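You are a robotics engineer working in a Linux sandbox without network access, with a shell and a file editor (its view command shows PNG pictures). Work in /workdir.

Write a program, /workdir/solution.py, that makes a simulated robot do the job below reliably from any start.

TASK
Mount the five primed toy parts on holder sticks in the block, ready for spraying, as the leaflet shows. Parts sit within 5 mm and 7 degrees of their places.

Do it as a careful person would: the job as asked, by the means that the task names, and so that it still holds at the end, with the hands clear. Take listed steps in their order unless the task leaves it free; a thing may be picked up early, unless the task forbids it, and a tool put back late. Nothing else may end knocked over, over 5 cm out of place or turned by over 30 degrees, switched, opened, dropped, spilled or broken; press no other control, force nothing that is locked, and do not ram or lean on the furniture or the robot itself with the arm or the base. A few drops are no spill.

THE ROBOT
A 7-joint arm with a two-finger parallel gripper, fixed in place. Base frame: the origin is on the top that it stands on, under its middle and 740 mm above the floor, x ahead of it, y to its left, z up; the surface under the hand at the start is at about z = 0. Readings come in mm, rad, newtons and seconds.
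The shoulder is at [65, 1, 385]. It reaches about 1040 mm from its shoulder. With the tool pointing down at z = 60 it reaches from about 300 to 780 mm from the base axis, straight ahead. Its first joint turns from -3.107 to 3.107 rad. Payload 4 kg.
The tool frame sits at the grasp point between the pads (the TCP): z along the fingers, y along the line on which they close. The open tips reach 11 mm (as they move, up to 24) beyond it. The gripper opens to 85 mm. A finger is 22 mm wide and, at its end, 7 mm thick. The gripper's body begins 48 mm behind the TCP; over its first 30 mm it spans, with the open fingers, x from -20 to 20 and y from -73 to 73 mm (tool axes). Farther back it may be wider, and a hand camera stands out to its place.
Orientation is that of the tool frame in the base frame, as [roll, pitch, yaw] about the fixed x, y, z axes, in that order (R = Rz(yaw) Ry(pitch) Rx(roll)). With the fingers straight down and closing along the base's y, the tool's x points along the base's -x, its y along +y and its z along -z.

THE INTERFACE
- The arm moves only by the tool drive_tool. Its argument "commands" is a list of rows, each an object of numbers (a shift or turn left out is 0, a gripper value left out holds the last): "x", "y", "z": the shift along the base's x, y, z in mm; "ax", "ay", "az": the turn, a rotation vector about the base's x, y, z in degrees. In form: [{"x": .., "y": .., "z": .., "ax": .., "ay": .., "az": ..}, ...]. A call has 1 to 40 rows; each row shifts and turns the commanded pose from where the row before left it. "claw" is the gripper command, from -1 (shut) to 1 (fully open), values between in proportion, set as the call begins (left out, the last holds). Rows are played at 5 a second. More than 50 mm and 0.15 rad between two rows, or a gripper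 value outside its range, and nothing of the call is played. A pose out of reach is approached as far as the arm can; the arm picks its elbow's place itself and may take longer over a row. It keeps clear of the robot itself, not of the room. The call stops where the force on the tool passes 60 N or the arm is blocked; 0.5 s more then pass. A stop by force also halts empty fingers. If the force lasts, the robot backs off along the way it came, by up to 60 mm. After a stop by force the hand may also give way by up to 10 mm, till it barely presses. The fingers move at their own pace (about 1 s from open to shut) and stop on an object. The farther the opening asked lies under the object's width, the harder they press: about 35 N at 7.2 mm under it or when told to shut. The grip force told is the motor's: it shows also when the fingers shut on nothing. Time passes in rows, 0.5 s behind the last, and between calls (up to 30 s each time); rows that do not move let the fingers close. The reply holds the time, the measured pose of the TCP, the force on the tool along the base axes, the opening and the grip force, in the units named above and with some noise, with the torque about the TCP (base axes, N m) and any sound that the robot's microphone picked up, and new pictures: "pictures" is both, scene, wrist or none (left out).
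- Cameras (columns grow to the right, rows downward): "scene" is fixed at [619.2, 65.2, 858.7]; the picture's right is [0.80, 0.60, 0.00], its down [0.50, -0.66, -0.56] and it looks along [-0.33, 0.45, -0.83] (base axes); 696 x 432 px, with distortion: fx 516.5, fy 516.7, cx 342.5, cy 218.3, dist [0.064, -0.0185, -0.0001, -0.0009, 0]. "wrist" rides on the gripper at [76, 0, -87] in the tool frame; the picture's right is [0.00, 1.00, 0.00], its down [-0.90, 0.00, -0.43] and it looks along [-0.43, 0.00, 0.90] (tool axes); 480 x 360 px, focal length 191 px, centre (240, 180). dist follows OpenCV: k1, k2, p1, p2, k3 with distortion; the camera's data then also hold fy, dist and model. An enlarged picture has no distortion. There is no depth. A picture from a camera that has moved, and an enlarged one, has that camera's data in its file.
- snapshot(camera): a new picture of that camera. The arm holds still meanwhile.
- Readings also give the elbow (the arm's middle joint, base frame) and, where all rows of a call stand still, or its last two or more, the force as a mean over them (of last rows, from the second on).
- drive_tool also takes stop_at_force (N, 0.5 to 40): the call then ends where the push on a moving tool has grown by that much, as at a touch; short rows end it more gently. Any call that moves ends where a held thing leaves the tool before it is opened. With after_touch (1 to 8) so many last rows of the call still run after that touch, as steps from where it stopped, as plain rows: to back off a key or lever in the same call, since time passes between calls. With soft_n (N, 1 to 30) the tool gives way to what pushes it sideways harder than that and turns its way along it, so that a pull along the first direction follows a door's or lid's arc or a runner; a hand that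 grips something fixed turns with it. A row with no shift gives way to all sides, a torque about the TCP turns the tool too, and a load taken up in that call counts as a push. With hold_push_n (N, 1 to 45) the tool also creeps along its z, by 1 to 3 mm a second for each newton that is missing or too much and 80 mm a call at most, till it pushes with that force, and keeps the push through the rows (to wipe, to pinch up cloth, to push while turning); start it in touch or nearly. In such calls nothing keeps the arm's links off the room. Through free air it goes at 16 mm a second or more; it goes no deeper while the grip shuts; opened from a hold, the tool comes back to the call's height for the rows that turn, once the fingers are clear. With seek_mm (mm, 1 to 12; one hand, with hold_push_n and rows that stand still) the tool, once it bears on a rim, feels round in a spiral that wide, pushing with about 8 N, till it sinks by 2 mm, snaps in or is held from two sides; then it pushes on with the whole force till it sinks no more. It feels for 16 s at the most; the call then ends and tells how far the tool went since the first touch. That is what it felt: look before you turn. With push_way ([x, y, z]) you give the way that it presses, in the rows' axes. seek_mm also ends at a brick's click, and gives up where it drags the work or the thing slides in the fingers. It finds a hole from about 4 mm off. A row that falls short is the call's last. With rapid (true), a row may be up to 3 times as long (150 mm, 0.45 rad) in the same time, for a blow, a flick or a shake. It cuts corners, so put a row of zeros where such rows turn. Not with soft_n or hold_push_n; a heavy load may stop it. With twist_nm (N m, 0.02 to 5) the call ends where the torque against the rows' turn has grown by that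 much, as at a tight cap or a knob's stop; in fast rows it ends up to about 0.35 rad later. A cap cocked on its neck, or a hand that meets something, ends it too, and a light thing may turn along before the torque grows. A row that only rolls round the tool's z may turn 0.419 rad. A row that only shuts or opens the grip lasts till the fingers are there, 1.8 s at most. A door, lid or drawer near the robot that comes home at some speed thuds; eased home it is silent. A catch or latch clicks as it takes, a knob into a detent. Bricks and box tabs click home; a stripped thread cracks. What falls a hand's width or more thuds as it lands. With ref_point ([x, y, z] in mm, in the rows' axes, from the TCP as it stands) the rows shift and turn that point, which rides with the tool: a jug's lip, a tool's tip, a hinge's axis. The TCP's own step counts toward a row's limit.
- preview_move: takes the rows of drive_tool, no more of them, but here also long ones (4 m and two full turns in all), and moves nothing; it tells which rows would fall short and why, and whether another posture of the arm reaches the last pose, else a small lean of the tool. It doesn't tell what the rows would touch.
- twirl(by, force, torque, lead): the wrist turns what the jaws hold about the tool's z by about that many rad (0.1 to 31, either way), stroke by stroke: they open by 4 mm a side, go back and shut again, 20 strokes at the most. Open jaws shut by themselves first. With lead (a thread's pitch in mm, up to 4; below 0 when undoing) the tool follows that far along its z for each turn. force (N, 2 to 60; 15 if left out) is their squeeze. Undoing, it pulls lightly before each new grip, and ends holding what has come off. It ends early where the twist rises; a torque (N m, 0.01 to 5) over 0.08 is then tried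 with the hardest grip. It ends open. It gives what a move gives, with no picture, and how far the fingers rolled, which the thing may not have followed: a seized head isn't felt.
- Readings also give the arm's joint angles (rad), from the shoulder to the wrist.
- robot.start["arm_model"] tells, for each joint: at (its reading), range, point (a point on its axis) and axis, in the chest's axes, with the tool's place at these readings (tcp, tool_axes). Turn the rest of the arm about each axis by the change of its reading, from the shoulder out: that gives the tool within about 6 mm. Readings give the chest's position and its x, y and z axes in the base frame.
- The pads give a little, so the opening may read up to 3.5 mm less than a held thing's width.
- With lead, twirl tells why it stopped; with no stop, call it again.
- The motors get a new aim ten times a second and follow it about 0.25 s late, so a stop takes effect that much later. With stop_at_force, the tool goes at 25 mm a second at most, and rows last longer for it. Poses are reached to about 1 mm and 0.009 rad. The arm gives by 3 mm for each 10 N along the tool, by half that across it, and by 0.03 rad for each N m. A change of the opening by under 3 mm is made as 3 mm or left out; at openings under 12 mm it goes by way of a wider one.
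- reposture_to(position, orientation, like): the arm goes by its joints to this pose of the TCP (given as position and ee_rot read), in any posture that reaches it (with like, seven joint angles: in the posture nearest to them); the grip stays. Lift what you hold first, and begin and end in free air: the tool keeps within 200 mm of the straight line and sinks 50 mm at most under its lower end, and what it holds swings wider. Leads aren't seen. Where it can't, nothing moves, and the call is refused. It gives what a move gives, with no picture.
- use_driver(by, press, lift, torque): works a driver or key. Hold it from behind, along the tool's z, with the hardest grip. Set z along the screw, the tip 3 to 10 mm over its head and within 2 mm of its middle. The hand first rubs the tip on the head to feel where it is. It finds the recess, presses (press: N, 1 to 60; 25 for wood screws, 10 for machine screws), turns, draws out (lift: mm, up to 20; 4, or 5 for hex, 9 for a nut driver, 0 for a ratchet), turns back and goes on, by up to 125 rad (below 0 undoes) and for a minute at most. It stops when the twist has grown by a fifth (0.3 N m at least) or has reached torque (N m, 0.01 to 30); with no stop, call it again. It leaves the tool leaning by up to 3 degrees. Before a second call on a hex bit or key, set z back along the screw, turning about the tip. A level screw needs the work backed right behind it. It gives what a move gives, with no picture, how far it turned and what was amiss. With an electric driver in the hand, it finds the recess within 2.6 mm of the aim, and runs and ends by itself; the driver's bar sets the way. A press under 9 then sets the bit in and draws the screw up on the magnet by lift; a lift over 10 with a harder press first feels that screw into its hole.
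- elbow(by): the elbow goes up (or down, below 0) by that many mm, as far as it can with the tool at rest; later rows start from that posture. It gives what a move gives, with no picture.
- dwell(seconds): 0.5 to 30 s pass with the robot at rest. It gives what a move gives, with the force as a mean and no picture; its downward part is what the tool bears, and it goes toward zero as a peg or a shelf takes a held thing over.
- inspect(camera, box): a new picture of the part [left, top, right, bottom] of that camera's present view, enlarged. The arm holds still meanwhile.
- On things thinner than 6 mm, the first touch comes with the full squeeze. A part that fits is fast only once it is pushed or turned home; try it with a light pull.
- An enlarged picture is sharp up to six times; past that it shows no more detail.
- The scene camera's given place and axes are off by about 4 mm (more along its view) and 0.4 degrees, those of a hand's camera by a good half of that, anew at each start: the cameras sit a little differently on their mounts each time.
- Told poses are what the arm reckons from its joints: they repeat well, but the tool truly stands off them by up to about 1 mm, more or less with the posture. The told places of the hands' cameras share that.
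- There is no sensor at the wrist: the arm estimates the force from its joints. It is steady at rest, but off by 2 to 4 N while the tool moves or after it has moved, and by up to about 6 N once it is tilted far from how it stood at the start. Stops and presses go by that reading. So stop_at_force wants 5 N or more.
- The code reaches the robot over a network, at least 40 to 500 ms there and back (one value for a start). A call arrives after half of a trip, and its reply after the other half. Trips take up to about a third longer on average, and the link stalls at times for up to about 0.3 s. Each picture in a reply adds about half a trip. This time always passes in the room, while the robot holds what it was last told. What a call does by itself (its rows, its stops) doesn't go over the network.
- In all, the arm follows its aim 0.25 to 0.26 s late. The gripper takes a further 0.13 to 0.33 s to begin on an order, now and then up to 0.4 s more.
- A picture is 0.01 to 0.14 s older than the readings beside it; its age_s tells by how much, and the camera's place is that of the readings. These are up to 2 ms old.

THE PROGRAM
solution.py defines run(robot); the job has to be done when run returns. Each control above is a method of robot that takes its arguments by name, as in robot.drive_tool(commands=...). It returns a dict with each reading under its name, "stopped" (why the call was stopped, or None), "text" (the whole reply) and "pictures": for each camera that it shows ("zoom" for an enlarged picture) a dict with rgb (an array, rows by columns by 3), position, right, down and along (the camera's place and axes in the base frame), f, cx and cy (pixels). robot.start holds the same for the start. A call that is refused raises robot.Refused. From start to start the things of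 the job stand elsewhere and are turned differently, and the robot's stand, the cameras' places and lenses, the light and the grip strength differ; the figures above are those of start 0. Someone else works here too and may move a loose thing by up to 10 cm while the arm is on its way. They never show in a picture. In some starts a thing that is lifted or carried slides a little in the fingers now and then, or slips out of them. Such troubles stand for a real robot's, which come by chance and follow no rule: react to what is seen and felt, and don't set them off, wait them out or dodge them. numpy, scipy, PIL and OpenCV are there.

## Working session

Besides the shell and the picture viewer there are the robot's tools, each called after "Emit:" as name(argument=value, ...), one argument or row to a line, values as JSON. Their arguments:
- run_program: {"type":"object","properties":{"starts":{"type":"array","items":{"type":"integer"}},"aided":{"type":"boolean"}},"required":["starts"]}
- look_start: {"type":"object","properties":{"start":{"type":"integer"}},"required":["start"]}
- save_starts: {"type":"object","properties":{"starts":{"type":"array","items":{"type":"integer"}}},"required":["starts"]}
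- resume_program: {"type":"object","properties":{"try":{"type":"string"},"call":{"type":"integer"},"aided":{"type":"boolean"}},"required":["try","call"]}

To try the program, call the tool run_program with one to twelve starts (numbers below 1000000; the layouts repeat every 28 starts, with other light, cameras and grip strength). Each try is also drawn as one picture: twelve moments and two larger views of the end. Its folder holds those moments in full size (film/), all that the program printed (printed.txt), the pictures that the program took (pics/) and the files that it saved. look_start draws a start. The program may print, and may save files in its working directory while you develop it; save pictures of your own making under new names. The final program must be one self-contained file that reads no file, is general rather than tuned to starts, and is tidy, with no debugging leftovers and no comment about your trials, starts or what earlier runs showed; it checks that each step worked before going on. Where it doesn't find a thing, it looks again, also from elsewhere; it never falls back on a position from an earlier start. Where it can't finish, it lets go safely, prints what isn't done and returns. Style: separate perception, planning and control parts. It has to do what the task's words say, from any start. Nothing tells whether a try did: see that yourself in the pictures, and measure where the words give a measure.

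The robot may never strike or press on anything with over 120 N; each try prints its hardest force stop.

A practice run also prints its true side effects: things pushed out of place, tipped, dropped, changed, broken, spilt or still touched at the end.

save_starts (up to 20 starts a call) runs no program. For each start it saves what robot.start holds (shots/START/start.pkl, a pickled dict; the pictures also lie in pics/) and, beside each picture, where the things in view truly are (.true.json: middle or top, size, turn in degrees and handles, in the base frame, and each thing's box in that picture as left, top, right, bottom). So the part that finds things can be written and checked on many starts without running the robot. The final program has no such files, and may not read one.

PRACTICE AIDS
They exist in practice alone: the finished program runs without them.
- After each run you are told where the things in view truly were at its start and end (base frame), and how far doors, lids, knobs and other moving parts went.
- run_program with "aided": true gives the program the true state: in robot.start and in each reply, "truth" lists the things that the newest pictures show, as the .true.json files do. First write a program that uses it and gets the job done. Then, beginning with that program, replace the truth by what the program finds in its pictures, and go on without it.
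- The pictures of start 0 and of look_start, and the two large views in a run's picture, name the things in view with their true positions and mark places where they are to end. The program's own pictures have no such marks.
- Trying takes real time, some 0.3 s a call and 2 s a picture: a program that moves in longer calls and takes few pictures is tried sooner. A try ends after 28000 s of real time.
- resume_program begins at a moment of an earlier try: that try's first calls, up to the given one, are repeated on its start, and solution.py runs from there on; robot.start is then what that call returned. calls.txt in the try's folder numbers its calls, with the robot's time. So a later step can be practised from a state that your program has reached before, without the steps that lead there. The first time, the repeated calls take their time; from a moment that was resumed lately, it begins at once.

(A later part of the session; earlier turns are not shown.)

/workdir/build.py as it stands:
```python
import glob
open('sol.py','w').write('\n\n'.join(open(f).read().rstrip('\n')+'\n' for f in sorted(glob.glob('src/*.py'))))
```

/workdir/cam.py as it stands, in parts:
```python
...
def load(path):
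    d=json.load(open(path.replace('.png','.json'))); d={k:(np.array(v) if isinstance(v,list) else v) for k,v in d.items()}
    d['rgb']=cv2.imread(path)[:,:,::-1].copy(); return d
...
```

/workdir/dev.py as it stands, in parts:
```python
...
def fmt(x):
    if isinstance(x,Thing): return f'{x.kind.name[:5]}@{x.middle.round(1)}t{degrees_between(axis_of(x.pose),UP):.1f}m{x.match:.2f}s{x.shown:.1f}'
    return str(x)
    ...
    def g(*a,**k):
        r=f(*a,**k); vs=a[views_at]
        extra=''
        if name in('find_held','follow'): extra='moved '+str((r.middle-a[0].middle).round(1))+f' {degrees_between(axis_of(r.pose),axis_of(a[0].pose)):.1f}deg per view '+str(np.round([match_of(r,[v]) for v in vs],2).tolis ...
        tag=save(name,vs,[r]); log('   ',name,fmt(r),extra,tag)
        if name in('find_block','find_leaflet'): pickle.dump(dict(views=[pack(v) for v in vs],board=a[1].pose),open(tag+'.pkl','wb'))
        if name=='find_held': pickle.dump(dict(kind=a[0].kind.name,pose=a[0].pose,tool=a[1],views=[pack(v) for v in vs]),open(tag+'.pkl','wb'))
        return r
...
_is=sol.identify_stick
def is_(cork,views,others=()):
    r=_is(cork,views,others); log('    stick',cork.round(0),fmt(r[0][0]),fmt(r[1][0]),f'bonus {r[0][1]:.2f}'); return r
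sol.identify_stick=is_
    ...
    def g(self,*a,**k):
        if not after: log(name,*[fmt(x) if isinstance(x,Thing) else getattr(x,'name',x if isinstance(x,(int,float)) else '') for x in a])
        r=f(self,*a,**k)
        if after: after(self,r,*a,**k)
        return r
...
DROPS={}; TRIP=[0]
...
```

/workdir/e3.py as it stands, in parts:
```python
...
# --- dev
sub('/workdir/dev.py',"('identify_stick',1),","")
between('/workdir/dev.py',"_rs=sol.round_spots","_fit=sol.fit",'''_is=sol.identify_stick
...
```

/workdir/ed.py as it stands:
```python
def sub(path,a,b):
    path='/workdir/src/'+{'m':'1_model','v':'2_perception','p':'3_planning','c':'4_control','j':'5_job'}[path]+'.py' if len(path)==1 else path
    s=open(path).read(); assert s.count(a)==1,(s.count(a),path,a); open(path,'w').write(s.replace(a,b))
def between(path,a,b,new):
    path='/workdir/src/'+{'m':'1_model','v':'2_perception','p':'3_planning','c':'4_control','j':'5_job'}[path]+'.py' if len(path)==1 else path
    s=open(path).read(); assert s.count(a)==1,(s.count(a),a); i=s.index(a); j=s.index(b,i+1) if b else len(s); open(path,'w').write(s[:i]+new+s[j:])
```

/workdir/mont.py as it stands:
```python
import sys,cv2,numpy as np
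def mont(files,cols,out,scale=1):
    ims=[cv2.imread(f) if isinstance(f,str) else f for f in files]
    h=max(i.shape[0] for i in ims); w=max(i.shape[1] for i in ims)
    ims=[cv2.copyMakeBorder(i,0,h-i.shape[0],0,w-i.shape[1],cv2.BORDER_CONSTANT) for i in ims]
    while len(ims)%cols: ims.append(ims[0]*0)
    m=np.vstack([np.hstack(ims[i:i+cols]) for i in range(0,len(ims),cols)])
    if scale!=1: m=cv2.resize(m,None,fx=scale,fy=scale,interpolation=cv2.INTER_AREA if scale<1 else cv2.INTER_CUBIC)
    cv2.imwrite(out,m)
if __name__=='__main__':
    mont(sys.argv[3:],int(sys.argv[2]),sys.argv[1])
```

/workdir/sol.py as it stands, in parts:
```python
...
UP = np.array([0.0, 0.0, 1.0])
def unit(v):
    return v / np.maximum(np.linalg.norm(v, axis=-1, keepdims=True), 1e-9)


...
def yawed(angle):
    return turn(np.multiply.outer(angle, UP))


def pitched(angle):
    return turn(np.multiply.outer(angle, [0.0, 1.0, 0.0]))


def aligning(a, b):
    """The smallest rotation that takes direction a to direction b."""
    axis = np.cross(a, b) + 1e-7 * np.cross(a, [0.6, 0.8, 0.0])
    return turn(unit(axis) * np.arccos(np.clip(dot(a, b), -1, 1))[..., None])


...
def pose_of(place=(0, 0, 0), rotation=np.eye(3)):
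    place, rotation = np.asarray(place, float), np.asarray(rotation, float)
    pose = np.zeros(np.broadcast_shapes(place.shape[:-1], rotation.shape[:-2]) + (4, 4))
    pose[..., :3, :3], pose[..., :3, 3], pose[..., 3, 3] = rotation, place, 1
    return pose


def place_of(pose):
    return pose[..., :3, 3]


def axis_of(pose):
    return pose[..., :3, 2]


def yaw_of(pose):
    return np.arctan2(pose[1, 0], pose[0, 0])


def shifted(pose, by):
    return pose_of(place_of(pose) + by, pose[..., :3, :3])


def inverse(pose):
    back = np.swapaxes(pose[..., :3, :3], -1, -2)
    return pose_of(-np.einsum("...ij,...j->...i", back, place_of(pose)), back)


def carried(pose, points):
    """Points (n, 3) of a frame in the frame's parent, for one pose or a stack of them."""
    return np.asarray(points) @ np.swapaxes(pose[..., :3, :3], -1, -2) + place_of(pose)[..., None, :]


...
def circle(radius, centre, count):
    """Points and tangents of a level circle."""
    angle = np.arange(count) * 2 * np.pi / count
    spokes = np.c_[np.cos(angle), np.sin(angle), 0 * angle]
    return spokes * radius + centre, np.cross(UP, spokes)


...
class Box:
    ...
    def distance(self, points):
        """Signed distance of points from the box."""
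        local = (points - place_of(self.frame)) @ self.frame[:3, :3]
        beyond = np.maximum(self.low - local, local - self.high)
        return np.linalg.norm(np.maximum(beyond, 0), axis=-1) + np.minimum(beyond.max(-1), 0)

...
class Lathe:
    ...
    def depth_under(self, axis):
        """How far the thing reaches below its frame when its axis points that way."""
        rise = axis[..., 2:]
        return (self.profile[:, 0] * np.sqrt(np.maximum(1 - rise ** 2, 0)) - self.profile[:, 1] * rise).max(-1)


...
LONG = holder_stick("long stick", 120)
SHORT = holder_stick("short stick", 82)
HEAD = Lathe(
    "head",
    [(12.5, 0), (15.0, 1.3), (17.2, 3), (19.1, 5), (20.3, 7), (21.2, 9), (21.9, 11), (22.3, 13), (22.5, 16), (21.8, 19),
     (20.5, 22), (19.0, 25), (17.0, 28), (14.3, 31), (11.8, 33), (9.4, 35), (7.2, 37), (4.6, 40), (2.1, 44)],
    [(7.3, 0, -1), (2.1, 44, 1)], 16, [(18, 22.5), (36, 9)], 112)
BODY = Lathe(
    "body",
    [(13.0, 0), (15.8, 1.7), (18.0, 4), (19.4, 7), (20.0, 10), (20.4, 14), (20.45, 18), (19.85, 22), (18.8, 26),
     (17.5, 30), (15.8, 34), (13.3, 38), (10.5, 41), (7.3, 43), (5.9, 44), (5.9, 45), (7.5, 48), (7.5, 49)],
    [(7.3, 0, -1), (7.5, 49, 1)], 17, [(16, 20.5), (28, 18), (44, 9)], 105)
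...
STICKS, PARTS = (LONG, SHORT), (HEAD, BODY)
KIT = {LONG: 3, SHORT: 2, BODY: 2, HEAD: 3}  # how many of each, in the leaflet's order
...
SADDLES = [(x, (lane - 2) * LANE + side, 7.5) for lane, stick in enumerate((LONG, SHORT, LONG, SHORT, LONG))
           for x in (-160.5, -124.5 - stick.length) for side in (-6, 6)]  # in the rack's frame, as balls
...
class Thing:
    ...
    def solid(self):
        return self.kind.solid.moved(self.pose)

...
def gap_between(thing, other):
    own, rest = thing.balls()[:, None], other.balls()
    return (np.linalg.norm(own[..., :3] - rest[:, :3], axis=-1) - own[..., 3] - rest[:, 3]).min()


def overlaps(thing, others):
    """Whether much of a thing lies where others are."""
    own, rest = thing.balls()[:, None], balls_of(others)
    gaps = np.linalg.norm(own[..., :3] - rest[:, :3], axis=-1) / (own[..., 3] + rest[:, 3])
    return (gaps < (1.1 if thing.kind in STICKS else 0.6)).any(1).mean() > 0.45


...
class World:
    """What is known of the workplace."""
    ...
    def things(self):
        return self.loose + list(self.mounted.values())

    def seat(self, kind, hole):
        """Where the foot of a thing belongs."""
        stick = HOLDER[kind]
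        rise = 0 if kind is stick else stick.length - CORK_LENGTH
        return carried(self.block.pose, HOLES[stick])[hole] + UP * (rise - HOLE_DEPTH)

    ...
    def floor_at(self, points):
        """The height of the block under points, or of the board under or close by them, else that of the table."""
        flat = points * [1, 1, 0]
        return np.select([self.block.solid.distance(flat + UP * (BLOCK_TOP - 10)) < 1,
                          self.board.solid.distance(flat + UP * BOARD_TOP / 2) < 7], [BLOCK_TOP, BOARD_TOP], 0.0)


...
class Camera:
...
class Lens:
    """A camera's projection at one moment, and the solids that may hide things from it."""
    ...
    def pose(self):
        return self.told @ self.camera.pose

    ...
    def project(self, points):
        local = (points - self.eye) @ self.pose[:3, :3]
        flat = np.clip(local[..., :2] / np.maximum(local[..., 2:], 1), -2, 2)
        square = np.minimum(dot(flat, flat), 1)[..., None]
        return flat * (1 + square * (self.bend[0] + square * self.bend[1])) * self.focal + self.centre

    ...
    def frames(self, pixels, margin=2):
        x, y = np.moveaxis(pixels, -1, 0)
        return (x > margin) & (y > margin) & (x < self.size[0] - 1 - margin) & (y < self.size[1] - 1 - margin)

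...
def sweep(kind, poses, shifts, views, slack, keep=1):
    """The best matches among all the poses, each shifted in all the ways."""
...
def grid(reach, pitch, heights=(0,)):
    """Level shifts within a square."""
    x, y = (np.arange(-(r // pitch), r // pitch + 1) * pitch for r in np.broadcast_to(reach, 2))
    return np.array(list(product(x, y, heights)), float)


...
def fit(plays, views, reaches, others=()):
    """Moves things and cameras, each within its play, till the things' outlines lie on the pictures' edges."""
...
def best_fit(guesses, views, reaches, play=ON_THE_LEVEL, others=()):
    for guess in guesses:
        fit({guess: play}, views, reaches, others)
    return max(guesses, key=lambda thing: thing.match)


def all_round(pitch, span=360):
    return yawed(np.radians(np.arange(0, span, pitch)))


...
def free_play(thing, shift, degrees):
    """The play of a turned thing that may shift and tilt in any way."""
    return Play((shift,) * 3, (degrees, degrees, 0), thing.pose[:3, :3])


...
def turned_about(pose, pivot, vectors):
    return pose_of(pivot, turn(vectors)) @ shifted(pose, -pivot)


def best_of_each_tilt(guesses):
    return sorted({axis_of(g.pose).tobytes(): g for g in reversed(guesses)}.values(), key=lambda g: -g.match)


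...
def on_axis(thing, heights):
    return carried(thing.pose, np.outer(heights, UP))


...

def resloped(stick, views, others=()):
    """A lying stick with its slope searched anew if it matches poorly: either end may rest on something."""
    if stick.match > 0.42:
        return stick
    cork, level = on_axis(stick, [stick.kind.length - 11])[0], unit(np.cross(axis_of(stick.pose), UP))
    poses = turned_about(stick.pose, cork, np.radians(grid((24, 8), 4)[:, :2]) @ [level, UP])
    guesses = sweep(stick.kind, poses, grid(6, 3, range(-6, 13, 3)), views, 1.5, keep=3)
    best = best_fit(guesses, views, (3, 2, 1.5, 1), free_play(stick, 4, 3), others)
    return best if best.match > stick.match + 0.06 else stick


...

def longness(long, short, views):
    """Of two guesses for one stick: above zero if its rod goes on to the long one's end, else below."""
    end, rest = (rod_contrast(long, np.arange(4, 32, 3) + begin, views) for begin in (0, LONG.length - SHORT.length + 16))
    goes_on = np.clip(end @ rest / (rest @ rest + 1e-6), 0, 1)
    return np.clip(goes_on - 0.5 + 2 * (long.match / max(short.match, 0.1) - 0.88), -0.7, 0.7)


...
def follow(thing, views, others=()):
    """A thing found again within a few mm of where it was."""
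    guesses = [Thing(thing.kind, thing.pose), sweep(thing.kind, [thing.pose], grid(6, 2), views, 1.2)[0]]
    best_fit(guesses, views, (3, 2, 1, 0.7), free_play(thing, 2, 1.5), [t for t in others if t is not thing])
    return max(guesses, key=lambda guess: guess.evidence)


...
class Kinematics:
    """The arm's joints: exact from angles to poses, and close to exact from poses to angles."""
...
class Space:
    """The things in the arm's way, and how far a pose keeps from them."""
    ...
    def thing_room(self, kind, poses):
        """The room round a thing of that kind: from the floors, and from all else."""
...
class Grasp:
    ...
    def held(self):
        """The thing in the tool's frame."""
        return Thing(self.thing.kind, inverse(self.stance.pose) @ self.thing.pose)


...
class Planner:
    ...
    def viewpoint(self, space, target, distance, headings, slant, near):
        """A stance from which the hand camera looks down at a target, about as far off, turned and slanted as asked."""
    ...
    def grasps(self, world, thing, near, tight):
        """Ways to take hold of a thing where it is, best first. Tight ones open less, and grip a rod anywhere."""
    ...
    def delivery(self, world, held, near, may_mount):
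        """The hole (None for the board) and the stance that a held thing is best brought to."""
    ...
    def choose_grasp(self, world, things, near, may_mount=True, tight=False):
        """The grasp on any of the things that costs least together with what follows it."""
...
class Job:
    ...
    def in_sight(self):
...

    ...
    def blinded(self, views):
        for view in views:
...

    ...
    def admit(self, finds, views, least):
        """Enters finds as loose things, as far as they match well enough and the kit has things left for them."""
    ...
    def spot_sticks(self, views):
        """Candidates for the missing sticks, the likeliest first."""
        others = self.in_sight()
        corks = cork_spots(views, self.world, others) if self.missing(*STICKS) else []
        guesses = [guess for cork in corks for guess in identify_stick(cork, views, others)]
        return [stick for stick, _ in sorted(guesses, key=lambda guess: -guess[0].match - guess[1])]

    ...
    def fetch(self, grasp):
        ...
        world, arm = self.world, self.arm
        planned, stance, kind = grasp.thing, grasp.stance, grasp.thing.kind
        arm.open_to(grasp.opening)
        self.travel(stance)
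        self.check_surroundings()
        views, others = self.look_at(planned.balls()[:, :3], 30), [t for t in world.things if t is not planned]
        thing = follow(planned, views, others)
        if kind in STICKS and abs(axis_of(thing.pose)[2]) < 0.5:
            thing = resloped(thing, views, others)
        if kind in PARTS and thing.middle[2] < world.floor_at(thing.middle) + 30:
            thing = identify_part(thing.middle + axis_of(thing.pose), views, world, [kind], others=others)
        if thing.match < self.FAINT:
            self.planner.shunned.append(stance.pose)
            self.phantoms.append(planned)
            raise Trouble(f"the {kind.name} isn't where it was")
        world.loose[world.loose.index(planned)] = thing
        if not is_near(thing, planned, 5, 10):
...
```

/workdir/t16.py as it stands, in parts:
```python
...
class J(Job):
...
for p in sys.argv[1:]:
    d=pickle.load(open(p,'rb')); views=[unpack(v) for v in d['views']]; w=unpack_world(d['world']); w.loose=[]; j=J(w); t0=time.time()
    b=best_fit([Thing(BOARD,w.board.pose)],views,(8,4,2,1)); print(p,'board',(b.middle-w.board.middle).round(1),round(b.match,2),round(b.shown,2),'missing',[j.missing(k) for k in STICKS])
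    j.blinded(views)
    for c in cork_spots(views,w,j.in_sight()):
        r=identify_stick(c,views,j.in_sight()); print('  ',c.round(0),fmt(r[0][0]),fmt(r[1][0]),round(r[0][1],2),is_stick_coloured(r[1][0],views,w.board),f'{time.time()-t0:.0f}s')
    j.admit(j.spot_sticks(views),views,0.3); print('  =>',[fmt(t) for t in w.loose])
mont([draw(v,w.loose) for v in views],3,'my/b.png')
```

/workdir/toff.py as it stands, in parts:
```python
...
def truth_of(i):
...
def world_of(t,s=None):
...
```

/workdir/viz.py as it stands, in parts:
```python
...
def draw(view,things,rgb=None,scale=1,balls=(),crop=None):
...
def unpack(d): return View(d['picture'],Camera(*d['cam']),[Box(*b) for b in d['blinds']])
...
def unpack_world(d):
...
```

```bash
cd /workdir; cat > e4.py <<'EOF'
from ed import *
between('v',"def resloped(stick","def longness",'''def likeliest(sticks, world, others):
    """The best match, though not one that is sunk into its floor or into other things."""
    def merit(stick):
        balls = stick.balls()
        sunk = (world.floor_at(balls[:, :3]) + balls[:, 3] - balls[:, 2])[[0, -3]].max()
        return stick.match - 0.05 * max(sunk - 1.5, 0) - overlaps(stick, others)

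    return max(sticks, key=merit)


def fitted(sticks, views, others):
    for stick in sticks:
        fit({stick: free_play(stick, 4, 3)}, views, (3, 2, 1.5, 1), others)
    return sticks


def resloped(stick, views, world, others):
    """A lying stick with its slope searched anew: it may lie flat on its floor, or with either end on something."""
    kind, axis = stick.kind, axis_of(stick.pose)
    cork = on_axis(stick, [kind.length - 11])[0]
    rotations = yawed(np.arctan2(axis[1], axis[0]) + np.radians(range(-8, 9, 2))) @ pitched(kind.lying_tilt)
    axes = rotations[:, :, 2]
    feet = (cork - axes * (kind.length - 11)) * [1, 1, 0] + np.outer(world.floor_at(cork) + kind.depth_under(axes), UP)
    guesses = sweep(kind, pose_of(feet, rotations), grid(8, 2), views, 1.2, keep=2)
    best_fit(guesses, views, (3, 2, 1), others=others)
    if max(guess.match for guess in guesses + [stick]) < 0.42:
        poses = turned_about(stick.pose, cork, np.radians(grid((24, 8), 4)[:, :2]) @ [unit(np.cross(axis, UP)), UP])
        guesses += fitted(sweep(kind, poses, grid(6, 3, range(-6, 13, 3)), views, 1.5, keep=3), views, others)
    best = likeliest(guesses, world, others)
    return likeliest([Thing(kind, best.pose, best.match - 0.03, best.shown), stick], world, others)


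def identify_stick(cork, views, world, others):
    """A lying stick with its cork at a place, taken as a long and as a short one, each with a bonus if it fits better."""
    def lying(kind, rotations):
        return pose_of(cork - rotations[:, :, 2] * (kind.length - 11), rotations)

    rough = sweep(SHORT, lying(SHORT, all_round(5) @ pitched(np.pi / 2)), grid(3, 3), views, 2.5)[0]
    turns = np.concatenate([yawed(np.radians([-3, 0, 3])) @ rough.pose[:3, :3] @ pitched(dip) for dip in (0, -0.06)])
    long, short = fitted([sweep(kind, lying(kind, turns), grid(4, 2, (-2, 0, 2)), views, 1.2)[0] for kind in STICKS],
                         views, others)
    if short.match < 0.38 or overlaps(short, others):
        turns = np.concatenate([all_round(5) @ pitched(np.radians(tilt)) for tilt in range(72, 109, 9)])
        guesses = sweep(SHORT, lying(SHORT, turns), grid(8, 4, range(-4, 17, 5)), views, 2, keep=30)
        short = likeliest([short] + fitted(best_of_each_tilt(guesses)[:6], views, others), world, others)
    short = resloped(short, views, world, others)
    lengthened = Thing(LONG, short.pose @ pose_of(UP * (SHORT.length - LONG.length)))
    long = likeliest([long] + fitted([lengthened], views, others), world, others)
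    bonus = 0.3 * longness(long, short, views)
    return [(long, bonus), (short, -bonus)]


''')
sub('j',"identify_stick(cork, views, others)","identify_stick(cork, views, self.world, others)")
sub('j',"resloped(thing, views, others)","resloped(thing, views, world, others)")
sub('/workdir/dev.py',"def is_(cork,views,others=()):\n    r=_is(cork,views,others)","def is_(cork,views,world,others):\n    r=_is(cork,views,world,others)")
sub('/workdir/t16.py',"identify_stick(c,views,j.in_sight())","identify_stick(c,views,w,j.in_sight())")
sub('/workdir/t16.py',"    j.blinded(views)\n","""    j.blinded(views)
    import os
    if os.environ.get('MEM'):
        for m in ((385.5,281.5,25),(481.5,277.5,25)):
            ax=unit(np.array([-1.5,-38,0.])); t=follow(Thing(SHORT,pose_of(np.array(m)-ax*SHORT.waist,aligning(UP,ax))),views); w.loose.append(t); print('  mem',fmt(t))
""")
sub('/workdir/t16.py',"    j.admit(j.spot_sticks(views),views,0.3); print","    j.admit([t for t,b in sorted(G,key=lambda g:-g[0].match-g[1])],views,0.3); print")
sub('/workdir/t16.py',"        r=identify_stick(c,views,w,j.in_sight());","        r=identify_stick(c,views,w,j.in_sight()); G+=r;")
sub('/workdir/t16.py',"j=J(w); t0","j=J(w); G=[]; t0")
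EOF
python3 e4.py && python3 build.py; export OMP_NUM_THREADS=1 MEM=1; (python3 t16.py runs/027_start2/o095_stock.pkl runs/027_start2/o106_stock.pkl > o1.txt 2>&1 &); python3 t16.py runs/027_start2/o132_stock.pkl runs/027_start2/o120_stock.pkl ; sleep 8; cat o1.txt
```

```text
runs/027_start2/o132_stock.pkl board [-0.2  0.3  0. ] 0.66 3.08 missing [3, 2]
  mem short@[386. 282.  25.]t90m0.39s4.0
  mem short@[481. 280.  24.]t90m0.39s4.0
   [420. 669.  23.] long @[413. 635.  33.]t111m0.52s4.0 short@[413. 635.  32.]t109m0.46s4.0 0.21 True 6s
   [369. 236.  23.] long @[372. 270.  20.]t86m0.46s3.1 short@[372. 270.  19.]t85m0.38s3.0 0.06 True 7s
  => ['short@[386. 282.  25.]t90m0.39s4.0', 'short@[481. 280.  24.]t90m0.39s4.0', 'long @[413. 635.  33.]t111m0.52s4.0', 'long @[372. 270.  20.]t86m0.46s3.1']
runs/027_start2/o120_stock.pkl board [-0.2  0.1  0. ] 0.72 3.24 missing [3, 2]
  mem short@[385. 282.  25.]t90m0.45s5.0
  mem short@[482. 278.  25.]t90m0.42s4.9
   [420. 666.  23.] long @[410. 634.  28.]t106m0.43s3.6 short@[411. 634.  29.]t108m0.39s4.0 0.21 True 7s
   [371. 233.  23.] long @[374. 269.  19.]t86m0.20s3.2 short@[375. 269.  19.]t85m0.26s2.7 -0.02 True 14s
   [650. 644.  11.] long @[656. 612.  46.]t99m0.55s1.5 short@[656. 612.  45.]t99m0.38s1.5 0.21 False 19s
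   [650. 668.  11.] long @[655. 617.  43.]t88m0.50s1.5 short@[654. 618.  40.]t86m0.35s1.4 0.21 False 24s
   [536. 228.  23.] long @[533. 253.  42.]t101m0.07s4.2 short@[533. 253.  42.]t100m0.11s3.9 -0.21 False 32s
  => ['short@[385. 282.  25.]t90m0.45s5.0', 'short@[482. 278.  25.]t90m0.42s4.9', 'long @[410. 634.  28.]t106m0.43s3.6']
runs/027_start2/o095_stock.pkl board [-0.4  0.1  0. ] 0.73 3.14 missing [3, 2]
  mem short@[386. 281.  25.]t90m0.42s4.0
  mem short@[481. 277.  24.]t90m0.44s4.0
   [420. 666.  23.] long @[413. 635.  33.]t112m0.50s4.0 short@[413. 635.  31.]t109m0.40s4.0 0.21 True 8s
   [369. 236.  23.] long @[372. 269.  20.]t87m0.41s3.1 short@[372. 269.  20.]t87m0.40s3.1 -0.06 True 10s
   [438. 316.  23.] long @[451. 360.  25.]t91m0.19s4.2 short@[450. 360.  24.]t91m0.12s4.1 0.21 False 17s
  => ['short@[386. 281.  25.]t90m0.42s4.0', 'short@[481. 277.  24.]t90m0.44s4.0', 'long @[413. 635.  33.]t112m0.50s4.0', 'long @[372. 269.  20.]t87m0.41s3.1']
runs/027_start2/o106_stock.pkl board [-0.5  0.   0. ] 0.69 3.43 missing [3, 2]
  mem short@[386. 281.  25.]t90m0.41s4.0
  mem short@[482. 277.  24.]t89m0.43s4.0
   [420. 666.  23.] long @[413. 635.  33.]t111m0.47s5.0 short@[413. 635.  32.]t110m0.35s5.0 0.21 True 8s
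   [371. 233.  23.] long @[371. 270.  20.]t87m0.46s3.0 short@[371. 270.  19.]t85m0.43s3.1 0.03 True 9s
  => ['short@[386. 281.  25.]t90m0.41s4.0', 'short@[482. 277.  24.]t89m0.43s4.0', 'long @[413. 635.  33.]t111m0.47s5.0', 'long @[371. 270.  20.]t87m0.46s3.0']
```

```bash
cd /workdir; cat > t17.py <<'EOF'
import sys
from toff import *
def cover(i,n,seed):
    rng=np.random.default_rng(seed)
    s=pickle.load(open(f'/workdir/shots/{i}/start.pkl','rb')); K=Kinematics(s); P=Planner(K,Lens(s['pictures']['scene'],Camera('scene'))); w0=world_of(truth_of(i),s); q=np.array(s['joint angles'])
    q=P.viewpoint(Space(w0),w0.board.middle,450,yaw_of(w0.board.pose)+np.array([0,np.pi]),0,q).angles
    for k in range(n):
        kind=[LONG,SHORT,LONG,BODY,HEAD][k%5]
        w=World(w0.board,w0.leaflet,w0.block,w0.rack,list(w0.loose),{})
        own=[t for t in w.loose if t.kind is kind]; t0=own[rng.integers(len(own))]; w.loose.remove(t0)
        for kk in KIT:
            if kk is kind: break
            w.loose=[t for t in w.loose if t.kind is not kk]
            for h in range(KIT[kk]): w.mounted[kk,h]=Thing(kk,pose_of(w.seat(kk,h)))
        w.loose=[t for t in w.loose if t.kind is not kind]
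        sp=Space(w)
        def free(p):
            b=Thing(kind,p).balls()
            return sp.thing_room(kind,p)[1]>-0.5 and (w.block.solid.distance(b[:,:3])-b[:,3]).min()>-0.5 and abs(carried(inverse(w.board.pose),b[:,:3])[:,1]).max()<143
        while True:
            a=axis_of(t0.pose); yaw=(np.arctan2(a[1],a[0])+rng.normal()*(0.05 if k%2 else 0.4)) if kind in STICKS else rng.uniform(0,7)
            R=yawed(yaw)@pitched(kind.lying_tilt); m=t0.middle+rng.normal(size=3)*(25 if kind in STICKS else 60)
            p=pose_of((m-R[:,2]*kind.waist)*[1,1,0]+UP*(12+kind.depth_under(R[:,2])),R)
            if not free(p): continue
            d=unit(np.cross(R[:,2],UP))*rng.choice([-1,1]); moved=0
            while free(shifted(p,d)) and moved<100: p=shifted(p,d); moved+=1
            if moved<100 and abs(carried(inverse(w.board.pose),Thing(kind,p).balls()[:,:3])[:,1]).max()<140: break
        t=Thing(kind,p); w.loose.append(t); T=time.time()
        g=P.choose_grasp(w,[t],q); res='NONE'
        if g:
            hole,st=P.delivery(w,g.held,g.stance.angles,True); res=f'open{g.opening:.0f} cost{g.stance.cost:.1f} hole{hole}'
        else:
            nb=[o for o in w.loose if o.kind is not kind and gap_between(o,t)<25]
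            g=P.choose_grasp(w,nb,q,False)
            if g:
                w.loose.remove(g.thing); g2=P.choose_grasp(w,[t],q); res=f'neighbour open{g.opening:.0f} then {g2 and g2.opening}'
            else: res+=f' nb{len(nb)}'
        b=t.balls()
        print(i,kind.name[:5],carried(inverse(w.board.pose),[t.middle])[0].round(0),f'yaw{np.degrees(yaw-yaw_of(w.board.pose))%180:.0f} blockgap{(w.block.solid.distance(b[:,:3])-b[:,3]).min():.0f}',res,f'{time.time()-T:.0f}s',flush=True)
for i in map(int,sys.argv[2:]): cover(i,int(sys.argv[1]),i)
EOF
export OMP_NUM_THREADS=1; (timeout 560 python3 t17.py 10 2 20 > o1.txt 2>&1 &); timeout 560 python3 t17.py 10 7 13; sleep 10; cat o1.txt
```

```text
7 long  [-190.   94.    8.] yaw152 blockgap11 open26 cost4.9 hole2 1s
7 short [-171.  -67.    7.] yaw179 blockgap3 open26 cost5.2 hole1 0s
7 long  [-221.   22.    8.] yaw173 blockgap24 open15 cost6.5 hole2 1s
7 body [343. -19.  20.] yaw36 blockgap344 open54 cost4.2 hole1 0s
7 head [-13. -30.  21.] yaw51 blockgap0 open58 cost4.1 holeNone 0s
7 long  [-227.  -18.    8.] yaw176 blockgap24 open15 cost5.3 hole2 1s
7 short [-187.   19.    7.] yaw173 blockgap29 open26 cost4.9 hole1 2s
7 long  [-248.   33.    8.] yaw0 blockgap54 open26 cost5.0 hole2 1s
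7 body [-16. -73.  20.] yaw129 blockgap-0 open54 cost1.4 holeNone 1s
7 head [-1. 48. 21.] yaw125 blockgap-0 open58 cost3.3 hole2 0s
13 long  [-219.   72.    8.] yaw8 blockgap38 open15 cost7.8 hole2 1s
13 short [-164.  -81.    7.] yaw179 blockgap69 NONE nb0 0s
13 long  [-192.  -23.    8.] yaw164 blockgap31 neighbour open26 then 26.0 7s
13 body [ 15. -57.  20.] yaw53 blockgap15 open54 cost4.0 holeNone 1s
13 head [118. -30.  21.] yaw60 blockgap0 open58 cost4.4 hole0 3s
13 long  [-230.  -67.    8.] yaw4 blockgap69 neighbour open26 then 26.0 5s
13 short [-214.   98.    7.] yaw144 blockgap77 open26 cost7.0 hole0 2s
13 long  [-274.   78.    8.] yaw4 blockgap93 open26 cost4.4 hole2 1s
13 body [ 12. -79.  20.] yaw15 blockgap46 open54 cost4.0 hole0 4s
13 head [128.  40.  21.] yaw69 blockgap0 open58 cost5.5 holeNone 0s
2 long  [-191.  100.    8.] yaw22 blockgap46 open26 cost2.7 hole2 1s
2 short [-172.   66.    7.] yaw179 blockgap29 open26 cost5.0 hole1 0s
2 long  [-179.  110.    8.] yaw7 blockgap34 open26 cost3.8 hole2 1s
2 body [288. -65.  20.] yaw13 blockgap160 NONE nb1 0s
2 head [126.  16.  21.] yaw51 blockgap-0 open58 cost4.7 holeNone 0s
2 long  [-197.   32.    8.] yaw1 blockgap16 neighbour open26 then 26.0 3s
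2 short [-232.   56.    7.] yaw16 blockgap90 open26 cost3.9 hole1 0s
2 long  [-200.  114.    8.] yaw177 blockgap33 open26 cost2.7 hole2 1s
2 body [333. -70.  20.] yaw16 blockgap205 NONE nb1 0s
2 head [-12. -31.  21.] yaw151 blockgap-0 open58 cost4.4 hole0 0s
20 long  [-250.  113.    8.] yaw169 blockgap73 open26 cost13.8 holeNone 0s
20 short [-173.   65.    7.] yaw177 blockgap20 open26 cost6.4 hole1 0s
20 long  [-197.  115.    8.] yaw175 blockgap49 open26 cost5.5 hole2 3s
20 body [-108.   81.   20.] yaw156 blockgap-0 open54 cost2.9 hole1 0s
20 head [35. -7. 21.] yaw123 blockgap-0 NONE nb0 0s
20 long  [-189.  -68.    8.] yaw175 blockgap46 neighbour open26 then 26.0 4s
20 short [-263.   27.    7.] yaw150 blockgap98 open26 cost5.6 hole1 2s
20 long  [-223.   76.    8.] yaw4 blockgap42 open15 cost12.8 holeNone 1s
20 body [-67. 119.  20.] yaw113 blockgap-0 open54 cost0.6 holeNone 4s
20 head [23.  6. 21.] yaw4 blockgap-0 open58 cost2.3 hole0 0s
```

```bash
cd /workdir; cat > solution.py <<'EOF'
import sys; sys.path.insert(0,'/workdir')
import dev
from dev import run
dev.TROUBLES=12
dev.DROPS.update({k:('pick',(0,0,0)) for k in (1,4,7,10,14)})
EOF
python3 -c "import solution"
```

```text
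(no output)
```

Emit:
run_program(
  starts=[4,5],
)

```text
start 4: the program ran to its end; ended at 807 s after 516 calls; force stops 0; side effects: none; picture: runs/028_start4/film.png
truly, at the start (base frame, mm): stick block middle [398.0, 327.0, 32.0], turned 3.0 degrees; long holder stick middle [479.0, 173.0, 25.0], turned 179.0 degrees; long holder stick middle [383.0, 175.0, 25.0], turned 179.0 degrees; long holder stick middle [287.0, 177.0, 25.0], turned 179.0 degrees; short holder stick middle [431.0, 193.0, 25.0], turned 179.0 degrees; short holder stick middle [335.0, 195.0, 25.0], turned 179.0 degrees; primed toy head middle [256.0, 611.0, 34.0], turned 165.0 degrees; primed toy head middle [368.0, 420.0, 34.0], turned -3.0 degrees; primed toy head middle [372.0, 675.0, 34.0], turned -16.0 degrees; primed toy body middle [469.0, 474.0, 37.0], turned 74.0 degrees; primed toy body middle [284.0, 512.0, 37.0], turned -87.0 degrees; work board middle [383.0, 385.0, 12.0], turned 89.0 degrees; spraying stand leaflet middle [78.0, 385.0, 133.0], turned 101.0 degrees
truly, at the end (base frame, mm): stick block middle [398.0, 327.0, 32.0], turned 3.0 degrees; long holder stick middle [467.0, 352.0, 87.0], turned -164.0 degrees; long holder stick middle [327.0, 346.0, 87.0], turned -105.0 degrees; long holder stick middle [397.0, 349.0, 87.0], turned -149.0 degrees; short holder stick middle [358.0, 236.0, 19.0], turned -29.0 degrees; short holder stick middle [434.0, 306.0, 68.0], turned -89.0 degrees; primed toy head middle [467.0, 353.0, 152.0], turned 135.0 degrees; primed toy head middle [396.0, 349.0, 152.0], turned 7.0 degrees; primed toy head middle [327.0, 345.0, 152.0], turned -77.0 degrees; primed toy body middle [434.0, 306.0,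 117.0], turned 174.0 degrees; primed toy body middle [284.0, 512.0, 37.0], turned -87.0 degrees; work board middle [383.0, 385.0, 12.0], turned 89.0 degrees; spraying stand leaflet middle [78.0, 385.0, 133.0], turned 101.0 degrees
Trouble: the long stick has left the fingers; Trouble: the short stick has left the fingers; Trouble: the short stick has left the fingers; Trouble: none of the things that are left can be gripped; Trouble: none of the things that are left can be gripped; Trouble: none of the things that are left can be gripped; Trouble: none of the things that are left can be gripped; Trouble: none of the things that are left can be gripped; Trouble: none of the things that are left can be gripped; Trouble: none of the things that are left can be gripped; Trouble: none of the things that are left can be gripped; Trouble: none of the things that are left can be gripped; Not mounted: 1 x short stick, 1 x body [999s]

start 5: the program ran to its end; ended at 935 s after 622 calls; force stops 0; side effects: none; picture: runs/028_start5/film.png
truly, at the start (base frame, mm): stick block middle [324.0, 471.0, 32.0], turned 79.0 degrees; long holder stick middle [479.0, 269.0, 25.0], turned -180.0 degrees; long holder stick middle [383.0, 268.0, 25.0], turned -180.0 degrees; long holder stick middle [287.0, 268.0, 25.0], turned -180.0 degrees; short holder stick middle [431.0, 288.0, 25.0], turned -180.0 degrees; short holder stick middle [335.0, 287.0, 25.0], turned -180.0 degrees; primed toy head middle [514.0, 528.0, 34.0], turned 12.0 degrees; primed toy head middle [438.0, 450.0, 34.0], turned 156.0 degrees; primed toy head middle [385.0, 653.0, 34.0], turned 145.0 degrees; primed toy body middle [507.0, 786.0, 37.0], turned -96.0 degrees; primed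 toy body middle [383.0, 726.0, 37.0], turned 28.0 degrees; spraying stand leaflet middle [97.0, 578.0, 133.0], turned 85.0 degrees; work board middle [378.0, 478.0, 12.0], turned 90.0 degrees
truly, at the end (base frame, mm): stick block middle [324.0, 471.0, 32.0], turned 79.0 degrees; long holder stick middle [315.0, 544.0, 87.0], turned -115.0 degrees; long holder stick middle [290.0, 406.0, 87.0], turned 45.0 degrees; long holder stick middle [302.0, 475.0, 87.0], turned -116.0 degrees; short holder stick middle [339.0, 432.0, 68.0], turned -33.0 degrees; short holder stick middle [352.0, 501.0, 68.0], turned -43.0 degrees; primed toy head middle [291.0, 406.0, 152.0], turned 20.0 degrees; primed toy head middle [315.0, 545.0, 152.0], turned 177.0 degrees; primed toy head middle [302.0, 475.0, 152.0], turned -54.0 degrees; primed toy body middle [340.0, 432.0, 117.0], turned -43.0 degrees; primed toy body middle [353.0, 501.0, 117.0], turned 77.0 degrees; work board middle [378.0, 478.0, 12.0], turned 90.0 degrees; spraying stand leaflet middle [97.0, 578.0, 133.0], turned 85.0 degrees
Trouble: the long stick has left the fingers; Trouble: the long stick has left the fingers; Trouble: the short stick has left the fingers; Trouble: the body has left the fingers; Trouble: a head isn't where it was; Trouble: the head has left the fingers; Trouble: a head isn't where it was; Trouble: the grip on the head failed at an opening of 58 mm; All five parts are mounted. [1177s]
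```

```bash
cd /workdir; grep -vE "follow|joint|travel|#[0-9]+ drive" runs/028_start4/log.txt | cut -c1-230 | sed -n 20,95p
```

```text
  138   stock ['long @[477.6 158.8  24.1]t88.8m0.52s3.4', 'short@[334.1 199.9  24.2]t88.4m0.49s4.0', 'short@[431.1 197.9  25.2]t90.4m0.48s4.0', 'long @[381.5 160.9  24.3]t88.9m0.46s4.0', 'long @[286.7 162.8  26.4]t90.9m0.54s4.0', 
  142 fetch long @[381.5 160.9  24.3]t88.9m0.46s4.0 open 26.0 due True held [59. -0. 55.] [-0.86  0.   -0.52]
  166     find_held long @[382.6 160.5  93.5]t89.7m0.60s0.9 moved [-0.3 -0.6  0.5] 0.5deg per view [[0.41, 0.4], [0.74, 0.51]] o015_find_held
  166 INJECT DROP ('pick', (0, 0, 0))
  170 PRINT Trouble: the long stick has left the fingers
  170 survey
  179   board [-0.1  0.   0. ] 0.77 o016_stock.pkl
  184     stick [416. 121.  23.] long @[413.6 154.9  19.2]t85.9m0.50s3.8 short@[413.7 154.8  18.7]t85.2m0.46s3.7 bonus 0.21
  184   stock ['long @[477.5 158.8  24. ]t88.7m0.51s3.4', 'short@[334. 200.  24.]t88.1m0.47s4.0', 'short@[431.  197.8  25.6]t90.4m0.48s4.0', 'long @[286.5 163.   26.2]t90.7m0.50s4.0', 'body@[469.3 475.2  29.5]t0.3m0.65s4.0', 'head
  188 fetch long @[477.5 158.8  24. ]t88.7m0.51s3.4 open 26.0 due True held [59. -0. 55.] [-0.85 -0.   -0.52]
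  210     find_held long @[418.2 159.8  93.1]t89.5m0.60s0.9 moved [-0.3 -0.1  0.4] 0.4deg per view [[0.53, 0.39], [0.65, 0.5]] o028_find_held
  210 mount 2 
  223     find_held long @[466.9 354.2 157.4]t0.5m0.67s1.3 moved [1.2 0.9 0.3] 0.4deg per view [[0.7, 0.41], [0.66, 0.87]] o029_find_held
  227     find_held long @[467.  352.3 135.9]t0.0m0.68s1.2 moved [ 0.5 -0.1  1.2] 0.1deg per view [[0.71, 0.37], [0.67, 0.86]] o031_find_held
  234   push True foot-seat [0.1 0.3 0.5] F [3.1, 1.6, 3.1]
  237     find_held long @[467.6 352.5 103.7]t0.6m0.70s0.9 moved [ 0.3 -0.1  0.6] 0.3deg per view [[0.68, 0.21], [0.7, 0.66]] o033_find_held
  245   book long stick 2 True [ 0.3  0.4 -0.1] 0.2
  247 fetch long @[286.5 163.   26.2]t90.7m0.50s4.0 open 26.0 due True held [37.  0. 75.] [-0.58  0.   -0.81]
  271     find_held long @[347.2 160.6  94. ]t89.4m0.71s0.7 moved [ 0.2 -0.2  0.1] 0.6deg per view [[0.57, 0.36], [0.86, 0.34]] o036_find_held
  271 mount 1 
  287     find_held long @[398.1 350.7 157.8]t0.3m0.66s1.2 moved [2.2 1.  1.9] 0.4deg per view [[0.59, 0.34], [0.68, 0.88]] o037_find_held
  292     find_held long @[397.6 349.5 136.4]t0.3m0.65s1.2 moved [0.5 0.2 0.4] 0.1deg per view [[0.57, 0.35], [0.68, 0.89]] o039_find_held
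  303   push True foot-seat [0.3 0.1 0. ] F [1.4, 1.0, 1.9]
  305     find_held long @[397.3 349.2 102.2]t0.2m0.65s0.8 moved [ 0.3 -0.  -0.4] 0.3deg per view [[0.42, 0.16], [0.67, 0.67]] o041_find_held
  312   book long stick 1 True [0.5 0.2 0.3] 0.3
  324 fetch short@[431.  197.8  25.6]t90.4m0.48s4.0 open 26.0 due False held [19. -0. 41.] [-0.77 -0.   -0.64]
  350     find_held short@[412.6 197.4  92.7]t89.9m0.48s0.2 moved [ 0.6 -0.1 -0.4] 0.6deg per view [[0.48, 0.19], [0.0, 0.0]] o044_find_held
  350 INJECT DROP ('pick', (0, 0, 0))
  355 PRINT Trouble: the short stick has left the fingers
  355 survey
  365   board [-0.1 -0.   0. ] 0.80 o045_stock.pkl
  368   book long stick 2 True [ 0.5 -0.3  0.7] 0.7
  368   book long stick 1 True [-0.  -0.   0.5] 0.3
  374     stick [361. 212.  23.] long @[372.6 243.7  19.6]t85.5m0.46s3.0 short@[372.6 243.7  19.5]t85.4m0.49s3.8 bonus -0.11
  377     stick [422. 124.  23.] long @[419.4 155.2  19.3]t86.7m0.45s3.7 short@[419.5 155.1  19.5]t86.8m0.43s3.6 bonus 0.13
  396     stick [417. 433.  23.] long @[388.5 411.8  18.7]t86.6m0.07s3.1 short@[387.9 411.8  18.1]t87.1m0.09s3.6 bonus -0.21
  412     stick [330. 435.  23.] long @[347.7 413.3  20.5]t85.5m0.05s2.1 short@[346.  414.7  19. ]t85.4m0.02s2.5 bonus -0.21
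  426     stick [404. 451.  23.] long @[386.9 415.8  18.7]t89.8m0.06s2.6 short@[388.4 414.2  20.3]t89.4m0.06s3.3 bonus -0.19
  426   stock ['short@[335.2 200.   23.8]t87.8m0.45s4.0', 'body@[469.2 475.3  29.4]t0.5m0.65s4.0', 'head@[367.5 421.6  28.4]t15.7m0.58s4.3', 'head@[372.4 678.   27. ]t0.5m0.61s3.0', 'body@[283.6 513.7  29.1]t1.0m0.57s4.0', 'head@[
  428 fetch long @[419.4 155.2  19.3]t86.7m0.45s3.7 open 26.0 due True held [46.  0. 71.] [-0.73  0.   -0.69]
  460     find_held long @[399.2 155.4  88. ]t86.4m0.57s0.7 moved [-0.4  0.2  0.1] 0.1deg per view [[0.41, 0.39], [0.75, 0.35]] o057_find_held
  460 mount 0 
  483     find_held long @[326.3 348.3 157. ]t0.7m0.58s1.4 moved [1.4 1.2 0.4] 0.6deg per view [[0.57, 0.44], [0.58, 0.93]] o058_find_held
  488     find_held long @[329.  343.9 138.1]t0.4m0.64s1.3 moved [ 2.1 -1.4  3.3] 0.3deg per view [[0.62, 0.35], [0.65, 0.95]] o060_find_held
  495   push False foot-seat [ 0.8 -0.2 26.5] F [2.7, 0.5, 1.8]
  500     find_held long @[326.6 345.7 134.4]t1.1m0.58s1.3 moved [-0.3 -0.1 -0.4] 1.1deg per view [[0.6, 0.38], [0.58, 0.95]] o062_find_held
  509   push True foot-seat [ 0.4 -0.1 -0.1] F [2.4, 1.0, 3.1]
  511     find_held long @[328.9 345.7 104.2]t0.6m0.66s1.0 moved [ 1.3 -0.1  1.7] 0.6deg per view [[0.65, 0.22], [0.66, 0.78]] o064_find_held
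  518   book long stick 0 True [ 0.8 -0.3 -0. ] 1.6
  523 fetch short@[335.2 200.   23.8]t87.8m0.45s4.0 open 26.0 due True held [19.  0. 56.] [-0.61 -0.   -0.79]
  548     find_held short@[366.7 134.7  73.8]t89.9m0.53s0.5 moved [-0.4 -0.6  1.5] 0.6deg per view [[0.38, 0.25], [0.67, 0.27]] o067_find_held
  549 mount 1 
  563     find_held short@[433.8 309.3 118.6]t0.9m0.83s0.3 moved [0.7 0.6 0. ] 0.8deg per view [[0.83, 0.26], [0.0, 0.0]] o068_find_held
  567     find_held short@[434.2 306.5  97.1]t0.2m0.69s0.3 moved [-0.2  0.3 -0.1] 0.1deg per view [[0.69, 0.27], [0.0, 0.0]] o070_find_held
  578   push True foot-seat [ 0.3 -0.7  0.3] F [-1.1, 2.2, -1.0]
  581     find_held short@[434.6 306.5  65.1]t0.4m0.03s0.0 moved [0.  0.  0.1] 0.0deg per view [[0.03, 0.02], [0.0, 0.0]] o072_find_held
  588   book short stick 1 True [-0.1 -0.1  0.1] 0.2
  589 fetch short@[372.6 243.7  19.5]t85.4m0.49s3.8 open 26.0 due True held [24.  0. 31.] [-0.94 -0.   -0.34]
  609     find_held short@[372.1 243.3  86.3]t84.3m0.63s0.9 moved [-0.9  0.2 -0.4] 1.3deg per view [[0.4, 0.17], [0.68, 0.69]] o075_find_held
  609 INJECT DROP ('pick', (0, 0, 0))
  613 PRINT Trouble: the short stick has left the fingers
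  613 survey
  620   board [ 0.1 -0.   0. ] 0.80 o076_stock.pkl
  621   book long stick 2 True [ 0.6 -0.4  0.4] 1.1
  622   book long stick 1 True [0.1 0.  0.2] 0.3
  622   book long stick 0 True [0.3 0.1 0.7] 0.2
  622   book short stick 1 True [ 0.1 -0.2  0.2] 0.4
  626     stick [340. 210.  23.] long @[359.9 239.9  18.6]t84.3m0.40s3.2 short@[359.6 240.   18.3]t83.8m0.45s4.0 bonus -0.05
  641     stick [240. 438.  23.] long @[235.1 413.9  13.5]t88.2m0.40s2.4 short@[236.8 413.5  19. ]t85.4m0.24s2.5 bonus 0.21
  654     stick [417. 433.  23.] long @[387.8 411.6  18.7]t87.4m0.07s3.2 short@[387.6 411.5  18.6]t87.0m0.05s3.5 bonus -0.21
  668     stick [227. 450.  11.] long @[239.6 417.6  19.1]t113.8m0.17s2.6 short@[240.3 418.   21.1]t110.9m0.15s2.2 bonus -0.02
  682     stick [327. 438.  23.] long @[346.1 413.6  38.6]t109.0m0.06s2.8 short@[345.2 414.   38.8]t109.8m0.10s2.6 bonus -0.21
  696     stick [404. 451.  23.] long @[384.  416.4  14.8]t92.3m0.05s2.6 short@[384.  414.7  15.7]t91.1m0.10s3.2 bonus -0.21
  696   stock ['body@[469.3 475.2  29.5]t0.4m0.67s4.0', 'head@[367.5 421.6  28.4]t15.3m0.60s4.2', 'head@[372.4 677.8  27.1]t0.5m0.59s3.0', 'body@[283.6 513.6  29.2]t1.0m0.59s4.0', 'head@[255.8 612.4  27.9]t0.4m0.43s3.5', 'short@[3
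  698 fetch body@[469.3 475.2  29.5]t0.4m0.67s4.0 open 53.875 due True held [-3.  0. 27.] [ 0.18 -0.01 -0.98]
  713     identify_part body@[469.3 475.2  29.5]t0.0m0.75s1.9  o088_identify_part
```

View /workdir/runs/028_start4/film.png

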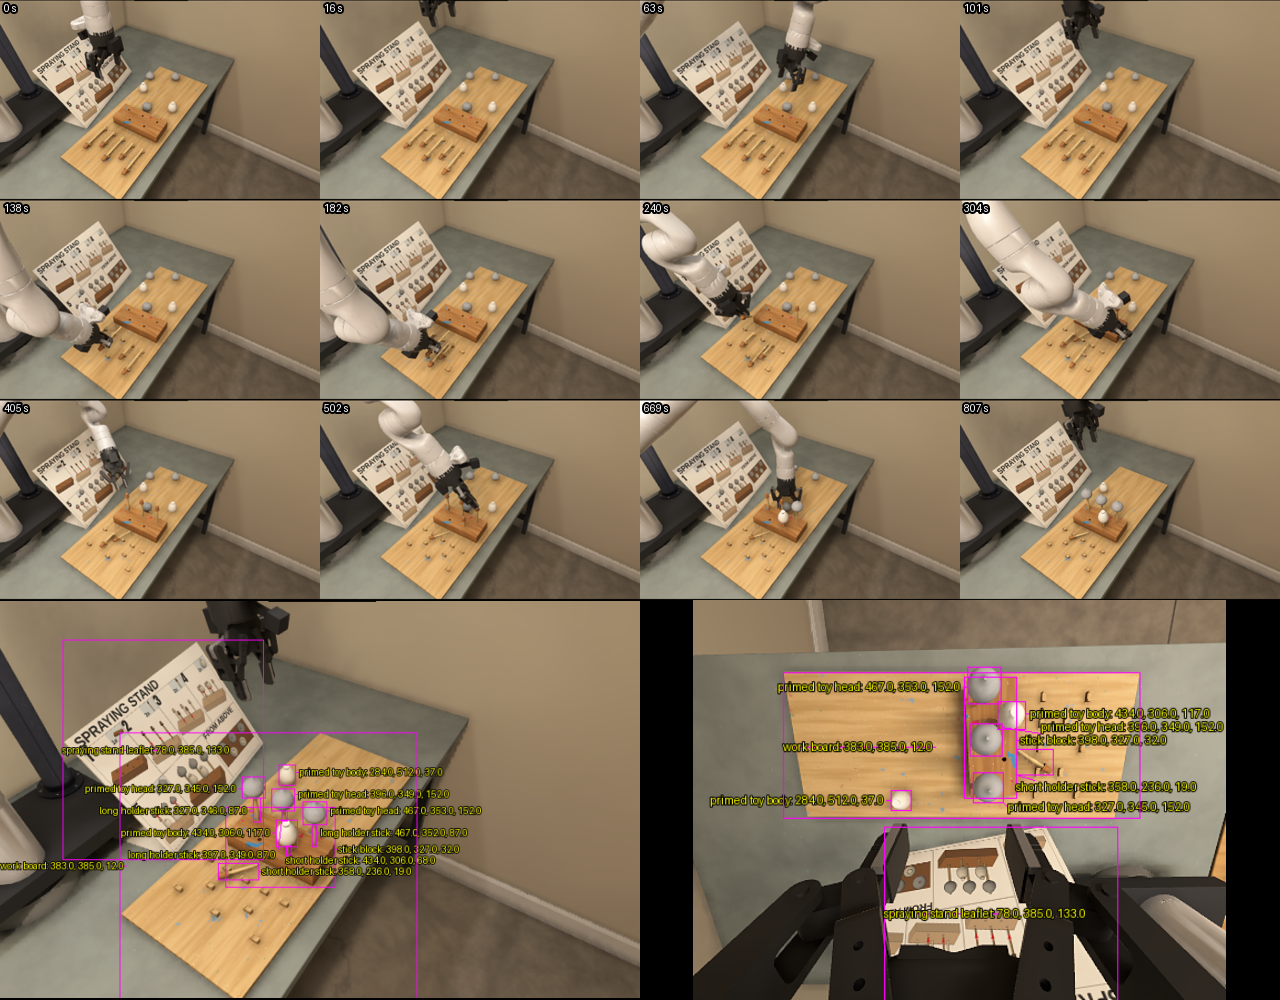

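```bash
cd /workdir; ls runs/028_start4/*stock.pkl | head -6 | tail -3; cat > t18.py <<'EOF'
import sys
from viz import *
s=pickle.load(open('/workdir/shots/4/start.pkl','rb')); K=Kinematics(s); P=Planner(K,Lens(s['pictures']['scene'],Camera('scene'))); q=np.array(s['joint angles'])
d=pickle.load(open(sys.argv[1],'rb')); w=unpack_world(d['world']); views=[unpack(v) for v in d['views']]
w.mounted={k:v for k,v in w.mounted.items() if k[0] in STICKS}
t=[t for t in w.loose if t.kind is SHORT][0]; print(place_of(t.pose),axis_of(t.pose),w.rack)
print(carried(w.board.pose@w.rack,SADDLES).round(0).tolist())
for tight in (False,True):
    gs=P.grasps(w,t,q,tight); print(len(gs))
    for g in gs[:3]: print(g.stance.cost,place_of(g.held.pose),axis_of(g.held.pose),P.delivery(w,g.held,g.stance.angles,True))
ims=[]
for v in views[:4]:
    im=draw(v,[t],scale=2)
    for p in v.project(carried(w.board.pose@w.rack,SADDLES)): cv2.circle(im,tuple((p*2).astype(int).tolist()),5,(255,0,0),1)
    c=(v.project(t.middle)*2).astype(int)
    if v.frames(c/2): ims.append(im[max(c[1]-200,0):c[1]+200,max(c[0]-250,0):c[0]+250])
mont(ims,2,'my/b.png')
EOF
python3 t18.py $(ls runs/028_start4/*stock.pkl | sed -n 5p) | cut -c1-700
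```

```text
runs/028_start4/o076_stock.pkl
runs/028_start4/o125_stock.pkl
runs/028_start4/o133_stock.pkl
[379.64 270.83  14.25] [-0.54 -0.83  0.11] [[ 1.    0.    0.    0.  ]
 [ 0.    1.    0.   -3.63]
 [ 0.    0.    1.    0.  ]
 [ 0.    0.    0.    1.  ]]
[[485.0, 223.0, 19.0], [473.0, 223.0, 19.0], [483.0, 139.0, 19.0], [471.0, 139.0, 19.0], [437.0, 224.0, 19.0], [425.0, 225.0, 19.0], [436.0, 178.0, 19.0], [424.0, 179.0, 19.0], [389.0, 225.0, 19.0], [377.0, 226.0, 19.0], [387.0, 141.0, 19.0], [375.0, 142.0, 19.0], [341.0, 226.0, 19.0], [329.0, 227.0, 19.0], [340.0, 180.0, 19.0], [328.0, 181.0, 19.0], [293.0, 228.0, 19.0], [281.0, 228.0, 19.0], [291.0, 144.0, 19.0], [279.0, 144.0, 19.0]]
0
0
```

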